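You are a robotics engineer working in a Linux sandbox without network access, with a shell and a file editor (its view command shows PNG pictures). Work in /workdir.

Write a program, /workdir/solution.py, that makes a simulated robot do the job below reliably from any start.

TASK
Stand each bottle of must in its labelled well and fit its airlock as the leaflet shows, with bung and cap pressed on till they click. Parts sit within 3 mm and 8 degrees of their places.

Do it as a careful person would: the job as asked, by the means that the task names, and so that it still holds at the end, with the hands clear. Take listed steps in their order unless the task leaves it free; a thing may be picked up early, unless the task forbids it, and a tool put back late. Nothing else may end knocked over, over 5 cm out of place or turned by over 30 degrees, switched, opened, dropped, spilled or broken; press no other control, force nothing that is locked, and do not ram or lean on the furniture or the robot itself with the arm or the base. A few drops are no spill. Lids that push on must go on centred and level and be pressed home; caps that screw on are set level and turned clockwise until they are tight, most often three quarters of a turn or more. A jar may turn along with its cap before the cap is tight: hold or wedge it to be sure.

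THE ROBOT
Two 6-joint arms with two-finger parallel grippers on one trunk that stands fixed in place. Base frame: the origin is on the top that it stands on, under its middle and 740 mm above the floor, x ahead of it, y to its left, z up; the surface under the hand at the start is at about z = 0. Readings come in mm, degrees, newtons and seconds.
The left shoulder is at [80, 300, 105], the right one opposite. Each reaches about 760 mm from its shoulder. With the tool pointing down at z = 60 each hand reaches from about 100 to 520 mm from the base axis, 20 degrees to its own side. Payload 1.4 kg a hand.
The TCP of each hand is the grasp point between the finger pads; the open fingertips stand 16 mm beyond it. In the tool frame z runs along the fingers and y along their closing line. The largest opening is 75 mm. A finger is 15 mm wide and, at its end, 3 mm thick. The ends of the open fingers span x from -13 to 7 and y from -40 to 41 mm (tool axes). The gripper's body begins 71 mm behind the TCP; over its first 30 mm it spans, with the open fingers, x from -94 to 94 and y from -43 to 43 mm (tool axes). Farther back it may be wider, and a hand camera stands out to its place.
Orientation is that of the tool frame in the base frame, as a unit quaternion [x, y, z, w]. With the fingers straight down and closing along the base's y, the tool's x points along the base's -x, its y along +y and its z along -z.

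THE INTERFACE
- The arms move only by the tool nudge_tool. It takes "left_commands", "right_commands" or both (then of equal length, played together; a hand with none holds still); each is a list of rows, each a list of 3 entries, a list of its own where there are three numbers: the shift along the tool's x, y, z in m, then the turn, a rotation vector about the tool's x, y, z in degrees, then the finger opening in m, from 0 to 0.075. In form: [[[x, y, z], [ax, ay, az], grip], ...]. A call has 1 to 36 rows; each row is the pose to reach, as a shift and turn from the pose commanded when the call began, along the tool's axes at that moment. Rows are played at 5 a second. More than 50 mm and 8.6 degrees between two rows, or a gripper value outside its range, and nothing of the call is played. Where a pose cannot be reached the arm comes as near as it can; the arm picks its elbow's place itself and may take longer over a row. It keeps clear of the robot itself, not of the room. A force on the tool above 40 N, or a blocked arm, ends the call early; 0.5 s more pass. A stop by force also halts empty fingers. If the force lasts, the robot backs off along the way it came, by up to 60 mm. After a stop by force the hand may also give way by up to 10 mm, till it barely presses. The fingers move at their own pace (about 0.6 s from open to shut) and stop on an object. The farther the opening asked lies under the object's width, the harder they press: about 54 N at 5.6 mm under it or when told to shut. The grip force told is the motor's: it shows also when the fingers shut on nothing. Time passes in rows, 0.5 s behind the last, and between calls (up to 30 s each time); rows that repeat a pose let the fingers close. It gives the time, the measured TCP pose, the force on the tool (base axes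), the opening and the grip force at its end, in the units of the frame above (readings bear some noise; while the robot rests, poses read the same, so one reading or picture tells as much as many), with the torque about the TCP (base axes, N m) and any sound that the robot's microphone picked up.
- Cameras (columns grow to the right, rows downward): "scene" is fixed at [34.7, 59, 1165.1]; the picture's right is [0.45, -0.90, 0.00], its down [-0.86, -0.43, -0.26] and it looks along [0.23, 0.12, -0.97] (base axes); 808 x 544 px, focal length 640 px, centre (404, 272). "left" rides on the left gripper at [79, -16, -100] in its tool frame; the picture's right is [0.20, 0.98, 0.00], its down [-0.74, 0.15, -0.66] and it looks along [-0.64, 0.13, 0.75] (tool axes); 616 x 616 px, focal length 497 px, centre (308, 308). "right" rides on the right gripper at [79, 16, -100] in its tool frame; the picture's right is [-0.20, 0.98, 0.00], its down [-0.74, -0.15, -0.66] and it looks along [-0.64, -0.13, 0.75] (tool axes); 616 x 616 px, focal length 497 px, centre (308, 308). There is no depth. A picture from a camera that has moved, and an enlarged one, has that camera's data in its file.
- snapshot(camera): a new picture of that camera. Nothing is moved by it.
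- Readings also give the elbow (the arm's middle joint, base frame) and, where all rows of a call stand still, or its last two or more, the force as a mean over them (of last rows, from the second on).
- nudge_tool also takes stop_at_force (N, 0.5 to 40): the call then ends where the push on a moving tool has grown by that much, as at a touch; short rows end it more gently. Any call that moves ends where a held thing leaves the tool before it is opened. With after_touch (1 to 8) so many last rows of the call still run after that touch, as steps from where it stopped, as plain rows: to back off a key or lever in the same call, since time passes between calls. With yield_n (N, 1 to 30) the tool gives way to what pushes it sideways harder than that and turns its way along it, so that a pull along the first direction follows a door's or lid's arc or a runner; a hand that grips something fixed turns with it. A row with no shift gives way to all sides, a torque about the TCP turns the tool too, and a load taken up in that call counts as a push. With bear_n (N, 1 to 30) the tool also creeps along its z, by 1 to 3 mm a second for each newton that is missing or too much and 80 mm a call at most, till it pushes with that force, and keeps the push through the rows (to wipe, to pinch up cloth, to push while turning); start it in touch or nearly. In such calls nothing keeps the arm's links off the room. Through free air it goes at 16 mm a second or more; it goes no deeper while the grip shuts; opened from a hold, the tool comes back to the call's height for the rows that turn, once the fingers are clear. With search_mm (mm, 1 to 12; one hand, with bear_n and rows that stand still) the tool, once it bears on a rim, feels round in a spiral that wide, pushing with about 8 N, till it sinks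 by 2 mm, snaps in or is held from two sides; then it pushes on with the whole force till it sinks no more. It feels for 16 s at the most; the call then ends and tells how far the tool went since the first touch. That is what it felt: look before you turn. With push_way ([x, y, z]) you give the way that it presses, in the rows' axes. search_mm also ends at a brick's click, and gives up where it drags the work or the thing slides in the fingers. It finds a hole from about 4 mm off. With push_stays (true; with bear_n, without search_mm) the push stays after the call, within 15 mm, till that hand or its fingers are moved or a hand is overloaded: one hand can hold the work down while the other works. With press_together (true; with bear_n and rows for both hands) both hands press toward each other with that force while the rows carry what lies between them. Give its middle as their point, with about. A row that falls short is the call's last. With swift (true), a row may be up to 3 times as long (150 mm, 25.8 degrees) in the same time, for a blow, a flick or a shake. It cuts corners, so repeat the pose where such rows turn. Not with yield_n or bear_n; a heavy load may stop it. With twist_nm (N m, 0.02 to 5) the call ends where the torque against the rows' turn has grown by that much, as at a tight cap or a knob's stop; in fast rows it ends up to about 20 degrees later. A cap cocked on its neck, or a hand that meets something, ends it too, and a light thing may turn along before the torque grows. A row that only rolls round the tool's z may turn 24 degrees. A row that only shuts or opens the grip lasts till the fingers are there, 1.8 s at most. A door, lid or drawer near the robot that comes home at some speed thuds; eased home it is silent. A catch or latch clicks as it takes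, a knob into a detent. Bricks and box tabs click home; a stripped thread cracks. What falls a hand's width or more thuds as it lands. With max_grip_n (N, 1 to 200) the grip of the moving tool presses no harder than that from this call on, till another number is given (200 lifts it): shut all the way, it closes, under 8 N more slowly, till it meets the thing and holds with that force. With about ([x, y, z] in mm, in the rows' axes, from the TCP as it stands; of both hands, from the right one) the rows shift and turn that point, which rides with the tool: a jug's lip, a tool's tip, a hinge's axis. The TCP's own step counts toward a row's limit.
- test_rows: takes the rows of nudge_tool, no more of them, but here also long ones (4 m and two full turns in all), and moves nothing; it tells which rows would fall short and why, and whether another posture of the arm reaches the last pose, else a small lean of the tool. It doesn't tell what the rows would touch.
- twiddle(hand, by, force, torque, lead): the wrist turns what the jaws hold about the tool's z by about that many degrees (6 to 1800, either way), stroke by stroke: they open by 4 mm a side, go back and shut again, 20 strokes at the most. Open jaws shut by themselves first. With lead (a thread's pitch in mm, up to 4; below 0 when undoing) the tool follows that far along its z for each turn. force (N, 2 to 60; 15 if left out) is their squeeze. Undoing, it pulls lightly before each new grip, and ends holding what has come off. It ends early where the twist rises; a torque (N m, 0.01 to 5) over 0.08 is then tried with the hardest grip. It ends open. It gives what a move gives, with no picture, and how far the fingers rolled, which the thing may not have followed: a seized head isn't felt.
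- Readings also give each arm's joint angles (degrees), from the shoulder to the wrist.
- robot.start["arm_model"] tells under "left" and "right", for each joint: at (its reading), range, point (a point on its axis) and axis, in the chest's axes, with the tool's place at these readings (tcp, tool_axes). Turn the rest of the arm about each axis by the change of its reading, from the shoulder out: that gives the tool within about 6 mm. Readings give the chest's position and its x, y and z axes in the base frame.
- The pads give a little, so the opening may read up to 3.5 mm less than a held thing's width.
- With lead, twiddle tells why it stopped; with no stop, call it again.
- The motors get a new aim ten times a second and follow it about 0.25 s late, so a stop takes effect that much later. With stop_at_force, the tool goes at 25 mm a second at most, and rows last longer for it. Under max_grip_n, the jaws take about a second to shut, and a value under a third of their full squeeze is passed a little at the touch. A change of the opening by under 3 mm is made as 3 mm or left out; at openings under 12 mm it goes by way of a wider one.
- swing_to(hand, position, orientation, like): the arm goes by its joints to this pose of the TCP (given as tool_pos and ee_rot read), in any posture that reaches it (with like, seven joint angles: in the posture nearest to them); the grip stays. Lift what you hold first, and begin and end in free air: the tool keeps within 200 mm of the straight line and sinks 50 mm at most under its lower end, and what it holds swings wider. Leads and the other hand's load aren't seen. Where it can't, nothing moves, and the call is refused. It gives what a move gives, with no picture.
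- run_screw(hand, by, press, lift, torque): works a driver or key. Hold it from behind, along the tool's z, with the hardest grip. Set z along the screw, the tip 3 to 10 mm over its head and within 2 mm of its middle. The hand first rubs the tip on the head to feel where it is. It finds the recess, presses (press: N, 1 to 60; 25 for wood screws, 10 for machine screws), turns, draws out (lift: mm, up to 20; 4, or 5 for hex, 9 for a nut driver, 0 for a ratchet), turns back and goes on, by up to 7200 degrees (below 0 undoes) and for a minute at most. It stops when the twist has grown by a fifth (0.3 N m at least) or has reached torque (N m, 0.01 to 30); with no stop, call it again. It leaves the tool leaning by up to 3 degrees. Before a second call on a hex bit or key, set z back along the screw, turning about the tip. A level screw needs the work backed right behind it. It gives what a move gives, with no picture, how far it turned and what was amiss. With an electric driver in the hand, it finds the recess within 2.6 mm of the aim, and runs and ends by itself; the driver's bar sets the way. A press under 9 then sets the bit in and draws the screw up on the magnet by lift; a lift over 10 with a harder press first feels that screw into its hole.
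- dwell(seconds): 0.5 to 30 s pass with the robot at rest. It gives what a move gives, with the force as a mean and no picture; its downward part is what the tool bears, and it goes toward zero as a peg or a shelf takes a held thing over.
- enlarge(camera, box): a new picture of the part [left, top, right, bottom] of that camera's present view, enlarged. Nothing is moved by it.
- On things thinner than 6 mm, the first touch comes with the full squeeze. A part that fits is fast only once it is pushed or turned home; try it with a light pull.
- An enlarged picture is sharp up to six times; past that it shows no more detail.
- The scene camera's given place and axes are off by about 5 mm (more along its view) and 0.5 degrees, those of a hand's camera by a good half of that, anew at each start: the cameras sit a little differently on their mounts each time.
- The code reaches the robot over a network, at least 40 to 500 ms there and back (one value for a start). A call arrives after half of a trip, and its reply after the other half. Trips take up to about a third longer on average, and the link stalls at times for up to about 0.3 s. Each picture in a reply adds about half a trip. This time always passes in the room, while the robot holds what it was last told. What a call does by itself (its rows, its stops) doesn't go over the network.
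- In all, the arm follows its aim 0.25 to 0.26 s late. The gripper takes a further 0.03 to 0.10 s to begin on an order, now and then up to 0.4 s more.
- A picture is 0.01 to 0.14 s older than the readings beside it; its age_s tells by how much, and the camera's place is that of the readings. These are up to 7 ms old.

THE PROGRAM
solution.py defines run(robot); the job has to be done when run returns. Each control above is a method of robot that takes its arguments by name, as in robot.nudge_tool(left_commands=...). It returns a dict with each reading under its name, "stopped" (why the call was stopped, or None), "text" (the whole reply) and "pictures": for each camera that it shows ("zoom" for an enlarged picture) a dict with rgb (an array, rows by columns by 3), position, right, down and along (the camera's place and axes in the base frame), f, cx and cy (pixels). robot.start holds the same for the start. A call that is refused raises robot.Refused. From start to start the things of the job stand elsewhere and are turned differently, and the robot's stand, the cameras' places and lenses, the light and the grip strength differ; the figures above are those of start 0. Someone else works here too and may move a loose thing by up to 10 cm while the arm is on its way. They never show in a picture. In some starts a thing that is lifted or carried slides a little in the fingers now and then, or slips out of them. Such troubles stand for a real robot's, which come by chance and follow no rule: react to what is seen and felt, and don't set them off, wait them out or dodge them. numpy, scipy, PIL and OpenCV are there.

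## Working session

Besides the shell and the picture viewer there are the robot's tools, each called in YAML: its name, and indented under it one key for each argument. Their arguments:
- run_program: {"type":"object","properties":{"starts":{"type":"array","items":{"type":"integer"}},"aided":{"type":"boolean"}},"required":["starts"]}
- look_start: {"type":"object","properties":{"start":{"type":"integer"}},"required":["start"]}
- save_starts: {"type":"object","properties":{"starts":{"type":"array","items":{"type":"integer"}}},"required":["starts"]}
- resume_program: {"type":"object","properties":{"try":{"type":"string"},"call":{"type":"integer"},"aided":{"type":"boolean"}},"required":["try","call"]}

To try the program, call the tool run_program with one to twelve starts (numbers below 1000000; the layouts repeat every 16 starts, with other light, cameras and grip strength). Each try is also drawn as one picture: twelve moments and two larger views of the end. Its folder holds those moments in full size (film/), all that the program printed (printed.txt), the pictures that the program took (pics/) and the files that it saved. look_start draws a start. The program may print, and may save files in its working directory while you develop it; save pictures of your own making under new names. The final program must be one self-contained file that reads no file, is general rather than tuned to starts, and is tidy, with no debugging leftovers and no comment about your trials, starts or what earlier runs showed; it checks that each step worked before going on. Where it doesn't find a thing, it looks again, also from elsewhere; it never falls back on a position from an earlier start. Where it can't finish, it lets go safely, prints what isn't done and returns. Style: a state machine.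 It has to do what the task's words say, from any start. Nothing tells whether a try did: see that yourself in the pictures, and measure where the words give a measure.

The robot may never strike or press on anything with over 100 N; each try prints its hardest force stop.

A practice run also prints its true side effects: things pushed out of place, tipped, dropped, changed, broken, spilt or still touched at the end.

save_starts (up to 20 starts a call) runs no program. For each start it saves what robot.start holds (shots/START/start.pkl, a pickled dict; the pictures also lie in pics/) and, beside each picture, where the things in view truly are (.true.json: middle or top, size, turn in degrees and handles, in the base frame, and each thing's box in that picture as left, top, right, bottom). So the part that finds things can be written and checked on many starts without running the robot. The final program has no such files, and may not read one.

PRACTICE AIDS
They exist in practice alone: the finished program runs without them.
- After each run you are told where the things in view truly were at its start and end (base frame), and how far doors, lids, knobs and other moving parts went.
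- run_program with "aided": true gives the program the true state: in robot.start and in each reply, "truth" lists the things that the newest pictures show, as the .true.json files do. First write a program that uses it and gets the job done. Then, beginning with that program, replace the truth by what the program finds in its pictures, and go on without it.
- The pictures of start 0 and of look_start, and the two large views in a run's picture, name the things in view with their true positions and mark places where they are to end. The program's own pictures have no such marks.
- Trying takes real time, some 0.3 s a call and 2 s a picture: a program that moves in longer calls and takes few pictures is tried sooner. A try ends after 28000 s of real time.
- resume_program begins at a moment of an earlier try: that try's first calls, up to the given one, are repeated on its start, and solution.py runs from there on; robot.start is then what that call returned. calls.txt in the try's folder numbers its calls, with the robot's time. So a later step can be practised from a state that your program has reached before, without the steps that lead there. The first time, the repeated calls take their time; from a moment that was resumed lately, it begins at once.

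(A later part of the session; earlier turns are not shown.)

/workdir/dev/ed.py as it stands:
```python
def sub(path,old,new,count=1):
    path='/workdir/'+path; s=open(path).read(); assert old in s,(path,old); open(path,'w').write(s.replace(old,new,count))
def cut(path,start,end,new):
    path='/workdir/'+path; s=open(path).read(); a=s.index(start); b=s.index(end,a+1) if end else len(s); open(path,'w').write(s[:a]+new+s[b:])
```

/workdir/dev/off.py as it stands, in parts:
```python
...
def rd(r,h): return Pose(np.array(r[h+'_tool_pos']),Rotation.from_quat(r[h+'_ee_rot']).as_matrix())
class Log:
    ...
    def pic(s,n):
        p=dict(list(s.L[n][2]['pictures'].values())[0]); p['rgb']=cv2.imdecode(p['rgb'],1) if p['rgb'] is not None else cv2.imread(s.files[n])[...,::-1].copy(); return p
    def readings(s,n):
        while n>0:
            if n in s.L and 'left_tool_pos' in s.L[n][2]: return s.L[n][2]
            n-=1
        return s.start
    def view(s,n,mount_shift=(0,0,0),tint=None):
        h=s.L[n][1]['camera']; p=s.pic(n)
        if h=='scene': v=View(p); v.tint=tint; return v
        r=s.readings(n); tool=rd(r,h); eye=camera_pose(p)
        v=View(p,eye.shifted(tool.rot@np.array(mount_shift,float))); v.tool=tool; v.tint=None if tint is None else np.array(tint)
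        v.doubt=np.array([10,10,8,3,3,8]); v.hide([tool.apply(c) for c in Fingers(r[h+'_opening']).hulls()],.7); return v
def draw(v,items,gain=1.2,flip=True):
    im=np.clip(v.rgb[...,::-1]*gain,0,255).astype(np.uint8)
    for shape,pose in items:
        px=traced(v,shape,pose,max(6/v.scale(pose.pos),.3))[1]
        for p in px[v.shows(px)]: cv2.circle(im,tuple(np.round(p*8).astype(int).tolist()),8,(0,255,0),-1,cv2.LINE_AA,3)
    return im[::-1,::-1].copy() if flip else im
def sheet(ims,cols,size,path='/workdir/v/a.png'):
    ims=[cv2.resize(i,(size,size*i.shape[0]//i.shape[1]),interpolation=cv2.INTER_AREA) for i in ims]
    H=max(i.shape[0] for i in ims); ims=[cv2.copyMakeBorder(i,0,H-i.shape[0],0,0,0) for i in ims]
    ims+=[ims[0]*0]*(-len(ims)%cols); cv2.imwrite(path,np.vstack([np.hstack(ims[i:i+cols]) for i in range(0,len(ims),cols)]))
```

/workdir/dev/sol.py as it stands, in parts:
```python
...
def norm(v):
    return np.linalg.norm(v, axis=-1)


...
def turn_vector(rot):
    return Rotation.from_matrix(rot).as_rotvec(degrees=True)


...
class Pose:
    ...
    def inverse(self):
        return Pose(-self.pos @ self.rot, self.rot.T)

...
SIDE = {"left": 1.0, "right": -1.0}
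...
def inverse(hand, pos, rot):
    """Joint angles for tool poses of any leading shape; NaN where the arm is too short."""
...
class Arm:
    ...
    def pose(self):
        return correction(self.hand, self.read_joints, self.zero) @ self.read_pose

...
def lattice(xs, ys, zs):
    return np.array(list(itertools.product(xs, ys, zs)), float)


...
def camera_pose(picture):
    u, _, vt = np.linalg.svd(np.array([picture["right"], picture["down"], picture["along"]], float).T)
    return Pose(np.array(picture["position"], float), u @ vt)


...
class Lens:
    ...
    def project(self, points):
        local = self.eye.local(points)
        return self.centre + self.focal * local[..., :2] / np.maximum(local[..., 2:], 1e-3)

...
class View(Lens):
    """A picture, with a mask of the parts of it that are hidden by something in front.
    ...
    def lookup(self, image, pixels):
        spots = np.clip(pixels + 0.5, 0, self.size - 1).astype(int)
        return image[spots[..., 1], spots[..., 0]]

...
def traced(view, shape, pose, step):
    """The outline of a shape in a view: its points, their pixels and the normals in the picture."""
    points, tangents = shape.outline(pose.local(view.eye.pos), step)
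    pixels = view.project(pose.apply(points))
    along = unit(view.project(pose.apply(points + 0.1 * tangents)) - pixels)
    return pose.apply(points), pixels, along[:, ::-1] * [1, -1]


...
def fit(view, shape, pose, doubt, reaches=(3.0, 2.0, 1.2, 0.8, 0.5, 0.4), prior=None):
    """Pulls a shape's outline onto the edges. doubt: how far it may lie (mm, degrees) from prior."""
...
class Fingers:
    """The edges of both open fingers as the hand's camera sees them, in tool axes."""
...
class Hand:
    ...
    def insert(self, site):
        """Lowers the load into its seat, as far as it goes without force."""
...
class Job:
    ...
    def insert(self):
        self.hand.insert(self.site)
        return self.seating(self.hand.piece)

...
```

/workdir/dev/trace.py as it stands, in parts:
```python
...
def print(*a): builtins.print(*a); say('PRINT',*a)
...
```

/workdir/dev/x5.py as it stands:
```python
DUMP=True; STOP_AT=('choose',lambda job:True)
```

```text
truly, at the start (base frame, mm): bottle holder middle [310.0, -200.0, 19.0], turned -90.0 degrees; plum must bottle middle [154.0, -209.0, 71.0], turned 58.0 degrees; airlock cup middle [580.0, -492.0, 32.0], turned -35.0 degrees; airlock bell middle [300.0, -671.0, 17.0], turned -154.0 degrees; grape must bottle middle [133.0, 93.0, 71.0], turned 130.0 degrees; airlock cup middle [467.0, -184.0, 32.0], turned -5.0 degrees; airlock bell middle [352.0, -523.0, 17.0], turned -125.0 degrees; quince must bottle middle [436.0, -1.0, 71.0], turned -64.0 degrees; airlock cup middle [472.0, -662.0, 32.0], turned 128.0 degrees; airlock bell middle [433.0, -315.0, 17.0], turned 56.0 degrees; rubber bung middle [122.0, 1.0, 14.0], turned 84.0 degrees; airlock cap middle [404.0, -95.0, 12.0], turned -175.0 degrees; rubber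 bung middle [580.0, 106.0, 14.0], turned -27.0 degrees; airlock cap middle [291.0, -509.0, 12.0], turned 54.0 degrees; rubber bung middle [206.0, -25.0, 14.0], turned -85.0 degrees; airlock cap middle [333.0, -420.0, 12.0], turned 64.0 degrees
truly, at the end (base frame, mm): bottle holder middle [310.0, -200.0, 19.0], turned -90.0 degrees; plum must bottle middle [154.0, -209.0, 71.0], turned 58.0 degrees; airlock cup middle [580.0, -492.0, 32.0], turned -35.0 degrees; airlock bell middle [300.0, -671.0, 17.0], turned -154.0 degrees; grape must bottle middle [133.0, 93.0, 71.0], turned 130.0 degrees; airlock cup middle [467.0, -184.0, 32.0], turned -5.0 degrees; airlock bell middle [352.0, -523.0, 17.0], turned -125.0 degrees; quince must bottle middle [436.0, -1.0, 71.0], turned -64.0 degrees; airlock cup middle [472.0, -662.0, 32.0], turned 128.0 degrees; airlock bell middle [433.0, -315.0, 17.0], turned 56.0 degrees; rubber bung middle [122.0, 1.0, 14.0], turned 84.0 degrees; airlock cap middle [404.0, -95.0, 12.0], turned -175.0 degrees; rubber bung middle [580.0, 106.0, 14.0], turned -27.0 degrees; rubber bung middle [206.0, -25.0, 14.0], turned -85.0 degrees; leaflet middle [627.0, -210.0, 133.0], turned -90.0 degrees; airlock holder middle [440.0, -520.0, 15.0], turned -90.0 degrees
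The left camera is taken to sit as told.
Traceback (most recent call last):
  File "solution.py", line 2689, in run
    job.run()
    ~~~~~~~^^
  File "solution.py", line 2228, in run
    state = state()
  File "solution.py", line 2622, in g
    return f(self)
  File "solution.py", line 2325, in survey
    self.world.review(self.views[-1])
    ~~~~~~~~~~~~~~~~~^^^^^^^^^^^^^^^^
  File "solution.py", line 2612, in g
    r=f(self,*a,**k); note(self,r,*a,**k); return r
                      ~~~~^^^^^^^^^^^^^^^
  File "solution.py", line 2651, in _reviewed
    say('  map +',' '.join('%s%s(%d,%d)%.2f'%(t.name,'~'*int(t.lying),*t.middle[:2],t.quality) for t in new),'-',' '.join('%s(%d,%d)'%(n,*m[:2]) for n,m in gone),'missing',W.missing())
                                                                                                                                                                            ~~~~~~~~~^^
  File "solution.py", line 1639, in missing
    return names + ["holder"] * (self.holder is None or self.holder.quality < 0.55)
                   ~~~~~~~~~~~^~~~~~~~~~~~~~~~~~~~~~~~~~~~~~~~~~~~~~~~~~~~~~~~~~~~~
TypeError: can't multiply sequence by non-int of type 'numpy.bool'

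start 111: the program crashed; ended at 17 s after 15 calls; force stops 0; side effects: none; picture: runs/030_start111/film.png
truly, at the start (base frame, mm): bottle holder middle [216.0, 226.0, 19.0], turned -88.0 degrees; plum must bottle middle [352.0, 527.0, 71.0], turned 51.0 degrees; airlock cup middle [443.0, 157.0, 17.0], turned -26.0 degrees; airlock bell middle [400.0, 291.0, 17.0], turned -79.0 degrees; grape must bottle middle [427.0, 806.0, 71.0], turned 49.0 degrees; airlock cup middle [413.0, 53.0, 40.0], turned 142.0 degrees; airlock bell middle [143.0, 21.0, 17.0], turned 22.0 degrees; quince must bottle middle [434.0, 673.0, 71.0], turned 69.0 degrees; airlock cup middle [228.0, -146.0, 32.0], turned 157.0 degrees; airlock bell middle [308.0, -21.0, 17.0], turned 96.0 degrees; rubber bung middle [279.0, 781.0, 14.0], turned -99.0 degrees; airlock cap middle [214.0, -7.0, 12.0], turned -36.0 degrees; rubber bung middle [217.0, 745.0, 14.0], turned 35.0 degrees; airlock cap middle [629.0, 56.0, 12.0], turned 133.0 degrees; rubber bung middle [129.0, 483.0, 14.0], turned 172.0 degrees; airlock cap middle [348.0, 186.0, 12.0], turned -120.0 degrees
truly, at the end (base frame, mm): bottle holder middle [216.0, 226.0, 19.0], turned -88.0 degrees; plum must bottle middle [352.0, 527.0, 71.0], turned 51.0 degrees; airlock cup middle [443.0, 157.0, 17.0], turned -26.0 degrees; airlock bell middle [400.0, 291.0, 17.0], turned -79.0 degrees; grape must bottle middle [427.0, 806.0, 71.0], turned 49.0 degrees; airlock cup middle [413.0, 53.0, 40.0], turned 142.0 degrees; airlock bell middle [143.0, 21.0, 17.0], turned 22.0 degrees; quince must bottle middle [434.0, 673.0, 71.0], turned 69.0 degrees; airlock cup middle [228.0, -146.0, 32.0], turned 157.0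 degrees; airlock bell middle [308.0, -21.0, 17.0], turned 96.0 degrees; rubber bung middle [279.0, 781.0, 14.0], turned -99.0 degrees; airlock cap middle [214.0, -7.0, 12.0], turned -36.0 degrees; rubber bung middle [217.0, 745.0, 14.0], turned 35.0 degrees; airlock cap middle [629.0, 56.0, 12.0], turned 133.0 degrees; rubber bung middle [129.0, 483.0, 14.0], turned 172.0 degrees; airlock cap middle [348.0, 186.0, 12.0], turned -120.0 degrees
Traceback (most recent call last):
  File "solution.py", line 2689, in run
    job.run()
    ~~~~~~~^^
  File "solution.py", line 2228, in run
    state = state()
  File "solution.py", line 2622, in g
    return f(self)
  File "solution.py", line 2325, in survey
    self.world.review(self.views[-1])
    ~~~~~~~~~~~~~~~~~^^^^^^^^^^^^^^^^
  File "solution.py", line 2612, in g
    r=f(self,*a,**k); note(self,r,*a,**k); return r
                      ~~~~^^^^^^^^^^^^^^^
  File "solution.py", line 2651, in _reviewed
    say('  map +',' '.join('%s%s(%d,%d)%.2f'%(t.name,'~'*int(t.lying),*t.middle[:2],t.quality) for t in new),'-',' '.join('%s(%d,%d)'%(n,*m[:2]) for n,m in gone),'missing',W.missing())
                                                                                                                                                                            ~~~~~~~~~^^
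  File "solution.py", line 1639, in missing
    return names + ["holder"] * (self.holder is None or self.holder.quality < 0.55)
                   ~~~~~~~~~~~^~~~~~~~~~~~~~~~~~~~~~~~~~~~~~~~~~~~~~~~~~~~~~~~~~~~~
TypeError: can't multiply sequence by non-int of type 'numpy.bool'

start 112: the program crashed; ended at 17 s after 18 calls; force stops 0; side effects: none; picture: runs/030_start112/film.png
truly, at the start (base frame, mm): bottle holder middle [294.0, 241.0, 19.0], turned 76.0 degrees; plum must bottle middle [368.0, -8.0, 71.0], turned -62.0 degrees; airlock cup middle [169.0, -84.0, 32.0], turned 111.0 degrees; airlock bell middle [215.0, 55.0, 17.0], turned 24.0 degrees; grape must bottle middle [486.0, 436.0, 71.0], turned 124.0 degrees; airlock cup middle [323.0, -251.0, 32.0], turned 118.0 degrees; airlock bell middle [392.0, -212.0, 17.0], turned 153.0 degrees; quince must bottle middle [308.0, 494.0, 71.0], turned -150.0 degrees; airlock cup middle [540.0, -229.0, 17.0], turned -141.0 degrees; airlock bell middle [524.0, -177.0, 17.0], turned 77.0 degrees; rubber bung middle [470.0, 218.0, 14.0], turned 75.0 degrees; airlock cap middle [261.0, -76.0, 12.0], turned -95.0 degrees; rubber bung middle [155.0, 445.0, 14.0], turned 136.0 degrees; airlock cap middle [599.0, -41.0, 12.0], turned -127.0 degrees; airlock cap middle [263.0, -421.0, 12.0], turned 29.0 degrees; airlock holder middle [451.0, -237.0, 15.0], turned -92.0 degrees
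truly, at the end (base frame, mm): bottle holder middle [294.0, 241.0, 19.0], turned 76.0 degrees; plum must bottle middle [368.0, -8.0, 71.0], turned -62.0 degrees; airlock cup middle [169.0, -84.0, 32.0], turned 111.0 degrees; airlock bell middle [215.0, 55.0, 17.0], turned 24.0 degrees; grape must bottle middle [486.0, 436.0, 71.0], turned 124.0 degrees; airlock cup middle [323.0, -251.0, 32.0], turned 118.0 degrees; airlock bell middle [392.0, -212.0, 17.0], turned 153.0 degrees; quince must bottle middle [308.0, 494.0, 71.0], turned -150.0 degrees; airlock cup middle [540.0, -229.0, 17.0], turned -141.0 degrees; airlock bell middle [524.0, -177.0, 17.0], turned 77.0 degrees; rubber bung middle [470.0, 218.0, 14.0], turned 75.0 degrees; airlock cap middle [261.0, -76.0, 12.0], turned -95.0 degrees; airlock cap middle [599.0, -41.0, 12.0], turned -127.0 degrees; rubber bung middle [408.0, 464.0, 14.0], turned -148.0 degrees; airlock cap middle [263.0, -421.0, 12.0], turned 29.0 degrees; airlock holder middle [451.0, -237.0, 15.0], turned -92.0 degrees
Traceback (most recent call last):
  File "solution.py", line 2689, in run
    job.run()
    ~~~~~~~^^
  File "solution.py", line 2228, in run
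    state = state()
  File "solution.py", line 2622, in g
    return f(self)
  File "solution.py", line 2325, in survey
    self.world.review(self.views[-1])
    ~~~~~~~~~~~~~~~~~^^^^^^^^^^^^^^^^
  File "solution.py", line 2612, in g
    r=f(self,*a,**k); note(self,r,*a,**k); return r
                      ~~~~^^^^^^^^^^^^^^^
  File "solution.py", line 2651, in _reviewed
    say('  map +',' '.join('%s%s(%d,%d)%.2f'%(t.name,'~'*int(t.lying),*t.middle[:2],t.quality) for t in new),'-',' '.join('%s(%d,%d)'%(n,*m[:2]) for n,m in gone),'missing',W.missing())
                                                                                                                                                                            ~~~~~~~~~^^
  File "solution.py", line 1639, in missing
    return names + ["holder"] * (self.holder is None or self.holder.quality < 0.55)
                   ~~~~~~~~~~~^~~~~~~~~~~~~~~~~~~~~~~~~~~~~~~~~~~~~~~~~~~~~~~~~~~~~
TypeError: can't multiply sequence by non-int of type 'numpy.bool'

start 103: the program crashed; ended at 22 s after 18 calls; force stops 0; side effects: none; picture: runs/030_start103/film.png
truly, at the start (base frame, mm): bottle holder middle [374.0, 202.0, 19.0], turned -8.0 degrees; plum must bottle middle [230.0, 425.0, 71.0], turned 131.0 degrees; airlock cup middle [582.0, -117.0, 32.0], turned 20.0 degrees; airlock bell middle [571.0, 197.0, 17.0], turned 90.0 degrees; grape must bottle middle [137.0, 636.0, 71.0], turned 23.0 degrees; airlock cup middle [354.0, -31.0, 17.0], turned 80.0 degrees; airlock bell middle [265.0, -29.0, 17.0], turned 154.0 degrees; quince must bottle middle [510.0, 339.0, 71.0], turned -100.0 degrees; airlock cup middle [222.0, 54.0, 32.0], turned -100.0 degrees; airlock bell middle [509.0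, -122.0, 17.0], turned 50.0 degrees; rubber bung middle [388.0, 313.0, 14.0], turned 131.0 degrees; airlock cap middle [525.0, 23.0, 12.0], turned -98.0 degrees; airlock cap middle [111.0, -123.0, 12.0], turned -124.0 degrees; rubber bung middle [202.0, 544.0, 14.0], turned 96.0 degrees; airlock cap middle [249.0, -204.0, 12.0], turned -85.0 degrees; airlock holder middle [440.0, -120.0, 15.0], turned -90.0 degrees
truly, at the end (base frame, mm): bottle holder middle [374.0, 202.0, 19.0], turned -8.0 degrees; plum must bottle middle [230.0, 425.0, 71.0], turned 131.0 degrees; airlock cup middle [582.0, -117.0, 32.0], turned 20.0 degrees; airlock bell middle [571.0, 197.0, 17.0], turned 90.0 degrees; grape must bottle middle [137.0, 636.0, 71.0], turned 23.0 degrees; airlock cup middle [354.0, -31.0, 17.0], turned 80.0 degrees; airlock bell middle [265.0, -29.0, 17.0], turned 154.0 degrees; quince must bottle middle [510.0, 339.0, 71.0], turned -100.0 degrees; airlock cup middle [222.0, 54.0, 32.0], turned -100.0 degrees; airlock bell middle [509.0, -122.0, 17.0], turned 50.0 degrees; rubber bung middle [388.0, 313.0, 14.0], turned 131.0 degrees; airlock cap middle [525.0, 23.0, 12.0], turned -98.0 degrees; rubber bung middle [217.0, 342.0, 14.0], turned -95.0 degrees; airlock cap middle [111.0, -123.0, 12.0], turned -124.0 degrees; rubber bung middle [202.0, 544.0, 14.0], turned 96.0 degrees; airlock cap middle [249.0, -204.0, 12.0], turned -85.0 degrees
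Traceback (most recent call last):
  File "solution.py", line 2689, in run
    job.run()
    ~~~~~~~^^
  File "solution.py", line 2228, in run
    state = state()
  File "solution.py", line 2622, in g
    return f(self)
  File "solution.py", line 2325, in survey
    self.world.review(self.views[-1])
    ~~~~~~~~~~~~~~~~~^^^^^^^^^^^^^^^^
  File "solution.py", line 2612, in g
    r=f(self,*a,**k); note(self,r,*a,**k); return r
                      ~~~~^^^^^^^^^^^^^^^
  File "solution.py", line 2651, in _reviewed
    say('  map +',' '.join('%s%s(%d,%d)%.2f'%(t.name,'~'*int(t.lying),*t.middle[:2],t.quality) for t in new),'-',' '.join('%s(%d,%d)'%(n,*m[:2]) for n,m in gone),'missing',W.missing())
                                                                                                                                                                            ~~~~~~~~~^^
  File "solution.py", line 1639, in missing
    return names + ["holder"] * (self.holder is None or self.holder.quality < 0.55)
                   ~~~~~~~~~~~^~~~~~~~~~~~~~~~~~~~~~~~~~~~~~~~~~~~~~~~~~~~~~~~~~~~~
TypeError: can't multiply sequence by non-int of type 'numpy.bool'

start 114: the program crashed; ended at 19 s after 13 calls; force stops 0; side effects: none; picture: runs/030_start114/film.png
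truly, at the start (base frame, mm): bottle holder middle [282.0, 137.0, 19.0], turned -85.0 degrees; plum must bottle middle [409.0, 84.0, 71.0], turned -105.0 degrees; airlock cup middle [501.0, -98.0, 40.0], turned -100.0 degrees; airlock bell middle [388.0, 196.0, 17.0], turned -169.0 degrees; grape must bottle middle [505.0, 281.0, 71.0], turned 120.0 degrees; airlock cup middle [425.0, -279.0, 32.0], turned -21.0 degrees; airlock bell middle [199.0, -212.0, 17.0], turned -9.0 degrees; quince must bottle middle [280.0, 513.0, 71.0], turned -130.0 degrees; airlock cup middle [128.0, -182.0, 32.0], turned -85.0 degrees; airlock bell middle [370.0, -92.0, 17.0], turned 77.0 degrees; rubber bung middle [110.0, 136.0, 14.0], turned 142.0 degrees; airlock cap middle [226.0, -56.0, 12.0], turned -53.0 degrees; rubber bung middle [303.0, 363.0, 14.0], turned 87.0 degrees; airlock cap middle [394.0, -383.0, 12.0], turned 117.0 degrees; rubber bung middle [408.0, 284.0, 14.0], turned -107.0 degrees; airlock cap middle [216.0, -345.0, 12.0], turned -65.0 degrees
truly, at the end (base frame, mm): bottle holder middle [282.0, 137.0, 19.0], turned -85.0 degrees; plum must bottle middle [409.0, 84.0, 71.0], turned -105.0 degrees; airlock cup middle [501.0, -98.0, 40.0], turned -100.0 degrees; airlock bell middle [388.0, 196.0, 17.0], turned -169.0 degrees; grape must bottle middle [505.0, 281.0, 71.0], turned 120.0 degrees; airlock cup middle [425.0, -279.0, 32.0], turned -21.0 degrees; airlock bell middle [199.0, -212.0, 17.0], turned -9.0 degrees; airlock cup middle [128.0, -182.0, 32.0], turned -85.0 degrees; airlock bell middle [370.0, -92.0, 17.0], turned 77.0 degrees; rubber bung middle [110.0, 136.0, 14.0], turned 142.0 degrees; airlock cap middle [226.0, -56.0, 12.0], turned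 -53.0 degrees; rubber bung middle [303.0, 363.0, 14.0], turned 87.0 degrees; airlock cap middle [394.0, -383.0, 12.0], turned 117.0 degrees; rubber bung middle [408.0, 284.0, 14.0], turned -107.0 degrees; airlock cap middle [216.0, -345.0, 12.0], turned -65.0 degrees
Traceback (most recent call last):
  File "solution.py", line 2689, in run
    job.run()
    ~~~~~~~^^
  File "solution.py", line 2228, in run
    state = state()
  File "solution.py", line 2622, in g
    return f(self)
  File "solution.py", line 2325, in survey
    self.world.review(self.views[-1])
    ~~~~~~~~~~~~~~~~~^^^^^^^^^^^^^^^^
  File "solution.py", line 2612, in g
    r=f(self,*a,**k); note(self,r,*a,**k); return r
                      ~~~~^^^^^^^^^^^^^^^
  File "solution.py", line 2651, in _reviewed
    say('  map +',' '.join('%s%s(%d,%d)%.2f'%(t.name,'~'*int(t.lying),*t.middle[:2],t.quality) for t in new),'-',' '.join('%s(%d,%d)'%(n,*m[:2]) for n,m in gone),'missing',W.missing())
                                                                                                                                                                            ~~~~~~~~~^^
  File "solution.py", line 1639, in missing
    return names + ["holder"] * (self.holder is None or self.holder.quality < 0.55)
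                   ~~~~~~~~~~~^~~~~~~~~~~~~~~~~~~~~~~~~~~~~~~~~~~~~~~~~~~~~~~~~~~~~
TypeError: can't multiply sequence by non-int of type 'numpy.bool'
```

```bash
cd /workdir/dev && python3 - <<'E'
from ed import *
sub('src/77_world.py','''        return names + ["holder"] * (self.holder is None or self.holder.quality < 0.55)''','''        return names if self.holder is not None and self.holder.quality > 0.55 else names + ["holder"]''')
E
cd /workdir && python3 dev/build.py devlog.py trace.py x5.py; grep calib runs/030*/dev.txt | cut -c10-80 | grep -v True; python3 - <<'E'
import sys; sys.path.insert(0,'/workdir/dev')
from off import *
L=Log('030_start110'); ims=[]
for n,(c,k,r) in L.L.items():
    if c=='snapshot' and k['camera']=='left':
        p=L.pic(n); tool=rd(L.readings(n),'left'); v=View(p,told=tool.inverse()@camera_pose(p)); ims.append(draw(v,[(Fingers(L.readings(n)['left_opening']),Pose(np.zeros(3)))],1.0))
sheet(ims,3,500)
E
```

```text
start110/dev.txt:[4]   calib False [0. 0. 0.]
start110/dev.txt:[6]   calib False [0. 0. 0.]
start164/dev.txt:[7]   calib False [0. 0. 0.]
start164/dev.txt:[48] STATE calibrate t=117
```

View /workdir/v/a.png

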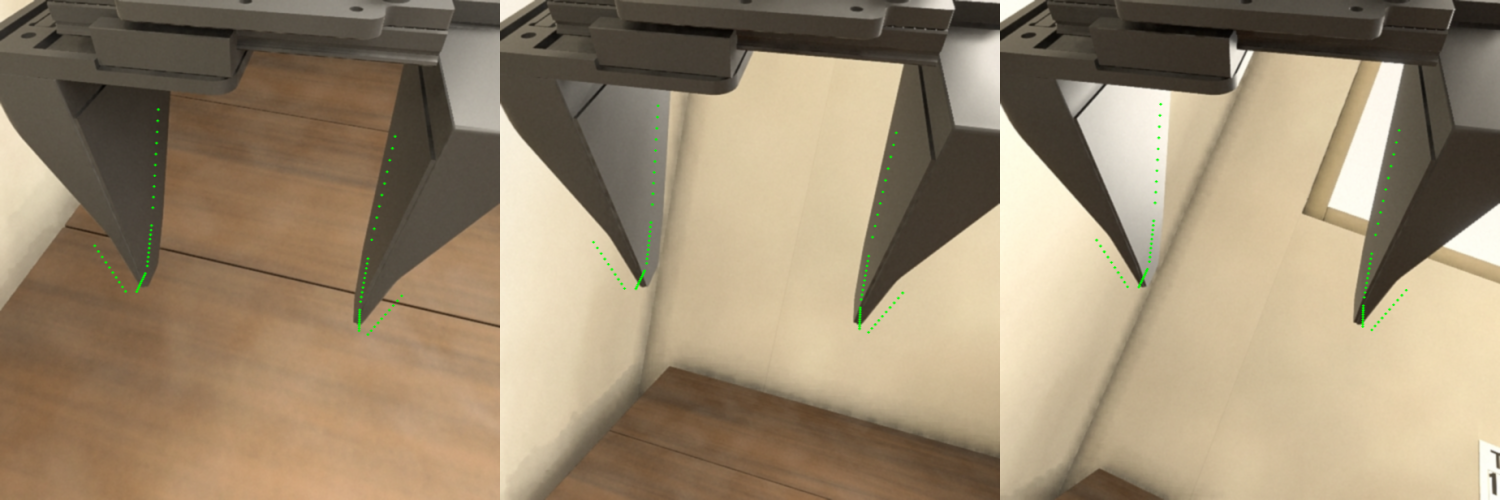

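```bash
cd /workdir && cat > dev/t20.py <<'E'
from off import *
def cal(p,tool,opening,R=(15,12,15),pen=0.0004):
    told=tool.inverse()@camera_pose(p); view=View(p,told=told); fingers=Fingers(opening)
    points,_,normals=traced(view,fingers,Pose(np.zeros(3)),1.0)
    local=lattice(np.arange(-8,8.1,.8),np.arange(-8,8.1,.8),np.arange(-18,18.1,2))
    shifts=local@told.rot.T
    pixels=view.project(points+shifts[:,None])
    light=cv2.GaussianBlur(np.log(view.rgb.mean(2)+20),(0,0),2.0)
    contrast=np.minimum(abs(view.lookup(light,pixels+3*normals)-view.lookup(light,pixels-3*normals)),.5).mean(1)
    guess=Pose(shifts[(contrast-pen*norm(local*[1,1,.5])**2).argmax()])
    r=fit(view,fingers,guess,[3,3,3,.1,.1,.1],(1.5,1.0,.7,.5))
    return r.support,r.pose.pos@told.rot
for d in sorted(glob.glob('/workdir/runs/0[23][29 0]_*')):
    try: L=Log(d.split('/')[-1])
    except Exception: continue
    for h in SIDE:
        out=[]
        for n,(c,k,r) in L.L.items():
            if n<16 and c=='snapshot' and k['camera']==h:
                s,p=cal(L.pic(n),rd(L.readings(n),h),L.readings(n)[h+'_opening']); out.append('%.2f %s'%(s,p.round(1)))
        print(d[-8:],h[0],*out)
E
export OMP_NUM_THREADS=1 OPENBLAS_NUM_THREADS=1; python3 dev/t20.py | sed 's/  */ /g'
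```

```text
_start44 l 0.97 [-0.6 0.7 1.1] 0.94 [-0.5 0.6 1.1] 1.00 [-0.8 2.1 0.5]
_start44 r 0.84 [ 0.2 3.5 -2.8] 0.85 [-0. 3.5 -2.7] 0.84 [ 0.1 4.1 -2.3]
_start32 l 0.82 [3.1 4.7 2.1] 0.82 [3.1 4.7 2.2] 0.88 [2.8 4.3 2.1]
_start32 r 1.00 [-0.1 -1.2 -3.7] 1.00 [-0.4 -1.2 -3.7] 0.88 [-0.6 -1. -3.7]
_start33 l 0.89 [-0.9 -2.7 3.5] 0.90 [-1. -2.6 3.5] 0.89 [-0.7 -1.5 3.1]
_start33 r 0.88 [-1.2 3.7 5.8] 0.88 [-1.5 3.7 5.8] 0.89 [-1.2 3.4 6.3]
_start34 l 0.68 [-1.4 1.2 5.1] 0.72 [-1.4 1.2 5.3] 0.79 [-1. 0.4 5.5]
_start34 r 1.00 [3.2 1.1 0.1] 0.99 [3. 1.2 0.1] 0.93 [2.7 0.8 0.5]
_start36 l 0.99 [-4. -1.4 7. ] 1.00 [-4. -1.4 7. ] 1.00 [-3.9 -0.8 6.9]
_start36 r 0.82 [0.3 1.1 3.8] 0.84 [0. 1.2 3.8] 0.89 [0.2 1.6 3.7]
_start37 l 0.99 [-0.5 1.5 3.2] 0.97 [-0.5 1.5 3.2] 0.88 [-0.4 1.8 4. ]
_start37 r 0.88 [-0.4 2.9 -1. ] 0.82 [-0.6 2.9 -0.9] 0.88 [-0.7 2.6 -0.4]
_start38 l 1.00 [ 2.7 -3.1 0.2] 1.00 [ 2.7 -3. 0.3] 0.97 [ 1.9 -2.5 -0.3]
_start38 r 0.99 [ 2. -0.3 0.3] 0.99 [ 1.7 -0.3 0.1] 0.99 [1.1 0.1 0.4]
_start39 l 0.90 [-0.7 0.4 -5.5] 0.89 [-0.7 0.4 -5.4] 0.88 [-0.8 2.2 -5.9]
_start39 r 0.85 [ 1. -0.1 -0.2] 0.86 [ 0.7 0. -0.1] 0.85 [ 0.9 0.8 -0.2]
_start35 l 0.97 [-0.8 2.9 3.9] 1.00 [-0.8 2.4 4. ]
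_start35 r 0.74 [ 1.1 3.2 -1.5] 0.82 [ 0.9 3.5 -1.1]
start103 l 0.97 [-2.9 1. 1.5] 1.00 [-2.8 0. 2. ]
start103 r 1.00 [ 1. 2.1 -1.1] 0.90 [ 0.6 2.5 -0.7]
start104 l 1.00 [-0.8 0.7 1.2] 0.95 [-0.8 1.3 1.2]
start104 r 0.82 [-0.9 0.8 -3.6] 0.88 [-1.3 1.3 -3. ]
start106 l 1.00 [-4.6 -0.7 2.7] 1.00 [-4. -1.1 3.2]
start106 r 0.93 [-1.4 -1.8 -2.2] 0.88 [-1.6 -1.9 -1.9]
start110 l 1.00 [-1.2 1.2 11.7] 1.00 [-1.2 0.3 12.5] 1.00 [-0.3 -0.4 12.6]
start110 r 0.95 [ 2. 2.2 -4.5] 0.85 [ 2. 2.7 -3.7]
start111 l 1.00 [ 1.1 -2.2 -5.3] 0.95 [ 1.1 -0.8 -5.7]
start111 r 0.99 [ 0.7 -1.3 3.9] 0.88 [ 0.4 -0.2 4.1]
start112 l 0.82 [1.2 3.8 4.5] 0.84 [1.3 2.6 4.8]
start112 r 0.82 [1.2 5. 1.3] 0.88 [0.8 4.8 1.6]
start114 l 0.95 [-1.5 -2.5 -1.1] 0.97 [-1.8 -1.1 -1.9]
start114 r 0.97 [ 0.8 1. -0.1] 0.89 [ 0.5 2.1 -0.2]
start117 l 0.97 [-2.8 1.5 4.8] 0.80 [-2.5 1.5 4.8]
start117 r 0.85 [-1.1 2.8 -1.6] 0.88 [-1.5 2.6 -0.8]
start118 l 0.94 [1.5 3. 6.5] 0.91 [1.6 2.1 6.6]
start118 r 0.88 [3.2 1.8 1.5] 0.86 [3.2 2.1 2.1]
start121 l 0.89 [1. 1.9 3. ] 0.88 [1.5 0.7 3.8]
start121 r 1.00 [ 3. 1.2 -0.4] 0.99 [ 2.4 0.9 -0.3]
start131 l 0.94 [-1.4 -0.4 1.7] 0.88 [-0.9 -1. 2. ]
start131 r 0.97 [ 2.6 -1.5 -0.9] 0.97 [ 1.8 -1.2 -0.6]
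start164 l 0.93 [ 1.5 0.9 -6.3] 0.88 [ 1.5 2. -6.6]
start164 r 0.62 [-1.3 2.8 -2. ] 0.70 [-1.4 3.3 -1.5] 0.90 [-1.1 3.3 -0.9]
```

```bash
cd /workdir && python3 - <<'E'
import sys; sys.path.insert(0,'/workdir/dev')
from off import *
L=Log('022_start39'); T=[]
for n,(c,k,r) in L.L.items():
    if c in('snapshot','enlarge') and k['camera']=='left':
        p=list(r['pictures'].values())[0]; m=rd(L.readings(n),'left').inverse()@camera_pose(p)
        if not T: print({k:v for k,v in p.items() if k!='rgb'}); m0=m
        T.append(np.r_[n,m.pos-m0.pos,turn_vector(m.rot@m0.rot.T),L.readings(n)['left_opening']])
print(np.array(T)[:8]); print(np.array(T).std(0))
ims=[]
for n,(c,k,r) in L.L.items():
    if c=='snapshot' and k['camera']=='left' and len(ims)<3:
        p=L.pic(n); print(n,p['age_s'] if 'age_s' in p else None); ims.append(p['rgb'][200:400,130:480,::-1].copy())
sheet(ims,3,600)
E
```

```text
{'position': array([317.8, 279.5, 224. ]), 'right': array([-0.21,  0.98, -0.01]), 'down': array([0.74, 0.16, 0.65]), 'along': array([ 0.64,  0.13, -0.76]), 'f': 496.7, 'cx': 308.0, 'cy': 308.0, 'age_s': 0.125}
[[ 1.    0.    0.    0.    0.    0.    0.   75.  ]
 [ 8.    0.    0.    0.    0.01 -0.01  0.   75.  ]
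 [10.   -0.97 -0.18 -1.3  -0.08  0.02 -0.08 75.  ]
 [50.   -1.08  0.25 -1.15 -0.06  0.05 -0.15 51.  ]
 [55.   -0.57  0.41 -0.99 -0.05  0.03 -0.07 51.  ]
 [60.   -0.81  0.38 -0.83 -0.01 -0.02 -0.16 51.  ]
 [64.   -1.03  0.33 -1.23  0.01  0.01 -0.1  51.  ]
 [68.   -1.31  0.57 -1.16 -0.05  0.05 -0.02 32.4 ]]
[86.82  0.81  1.38  0.69  0.07  0.06  0.06 12.32]
1 0.125
8 0.131
10 0.116
```

View /workdir/v/a.png

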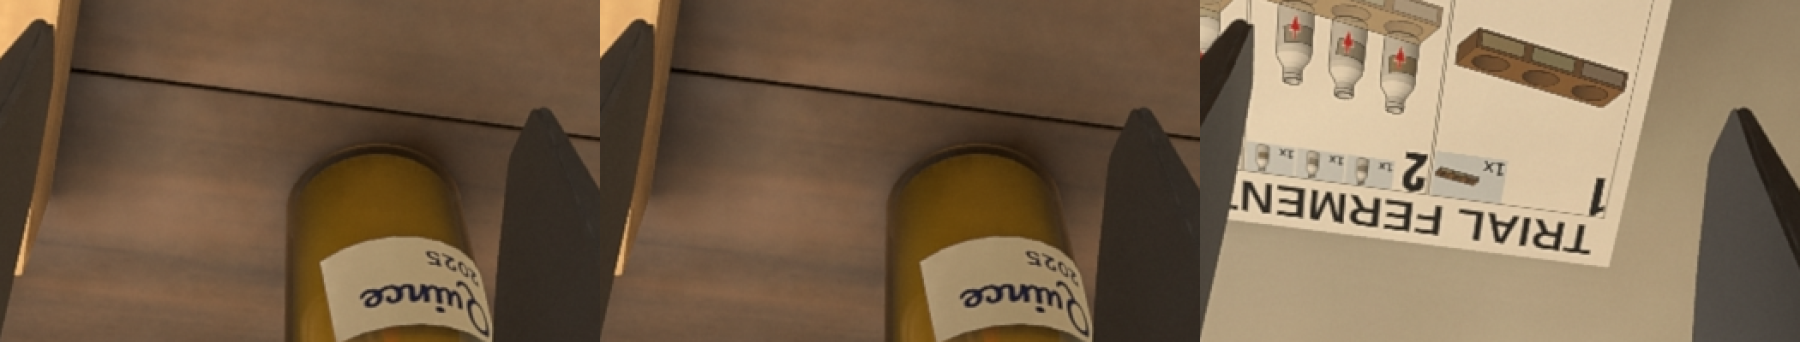

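```bash
cd /workdir && python3 - <<'E'
import sys; sys.path.insert(0,'/workdir/dev')
from off import *
for run in ('022_start39','022_start33','021'):
  L=Log(run)
  for h in SIDE:
    T=[]; m0=rd(L.start,h).inverse()@camera_pose(L.start['pictures'][h])
    for n,(c,k,r) in L.L.items():
        if c in('snapshot','enlarge') and k['camera']==h:
            p=list(r['pictures'].values())[0]; m=rd(L.readings(n),h).inverse()@camera_pose(p)
            T.append(np.r_[m.pos-m0.pos,turn_vector(m.rot@m0.rot.T)])
    T=np.array(T); print(run,h,m0.pos,'first',T[0,:3],'median',np.median(T,0),'mad',1.48*np.median(abs(T-np.median(T,0)),0)[:3],'max',abs(T).max(0)[:3])
E
```

```text
022_start39 left [  80.56  -14.98 -100.03] first [ 0.  -0.2  0. ] median [-0.91 -0.2  -0.99 -0.04  0.   -0.08] mad [0.41 1.08 0.49] max [2.69 2.96 1.51]
022_start39 right [  79.36   16.15 -100.45] first [ 0.   0.2 -0.1] median [-0.24 -0.01 -0.02  0.02 -0.02  0.03] mad [0.23 0.3  0.35] max [1.24 0.76 0.62]
022_start33 left [  79.71  -17.92 -100.24] first [ 0.  -0.2  0.1] median [-1.51 -0.03  0.48 -0.03 -0.07 -0.02] mad [0.54 0.32 0.55] max [3.19 2.42 2.46]
022_start33 right [  78.6    15.65 -100.96] first [0.  0.2 0. ] median [ 0.04  0.3   0.25 -0.02 -0.01  0.03] mad [0.19 0.21 0.23] max [0.7  0.83 0.94]
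021 left [  80.76  -15.78 -100.32] first [ 0.  -0.2  0. ] median [-1.28 -2.15 -0.71 -0.03  0.11 -0.01] mad [0.66 0.5  0.34] max [2.86 2.88 1.4 ]
021 right [  79.34   16.15 -100.81] first [0.  0.1 0. ] median [-0.49  0.3   0.04  0.03 -0.04  0.06] mad [0.17 0.26 0.18] max [1.03 0.72 0.53]
```

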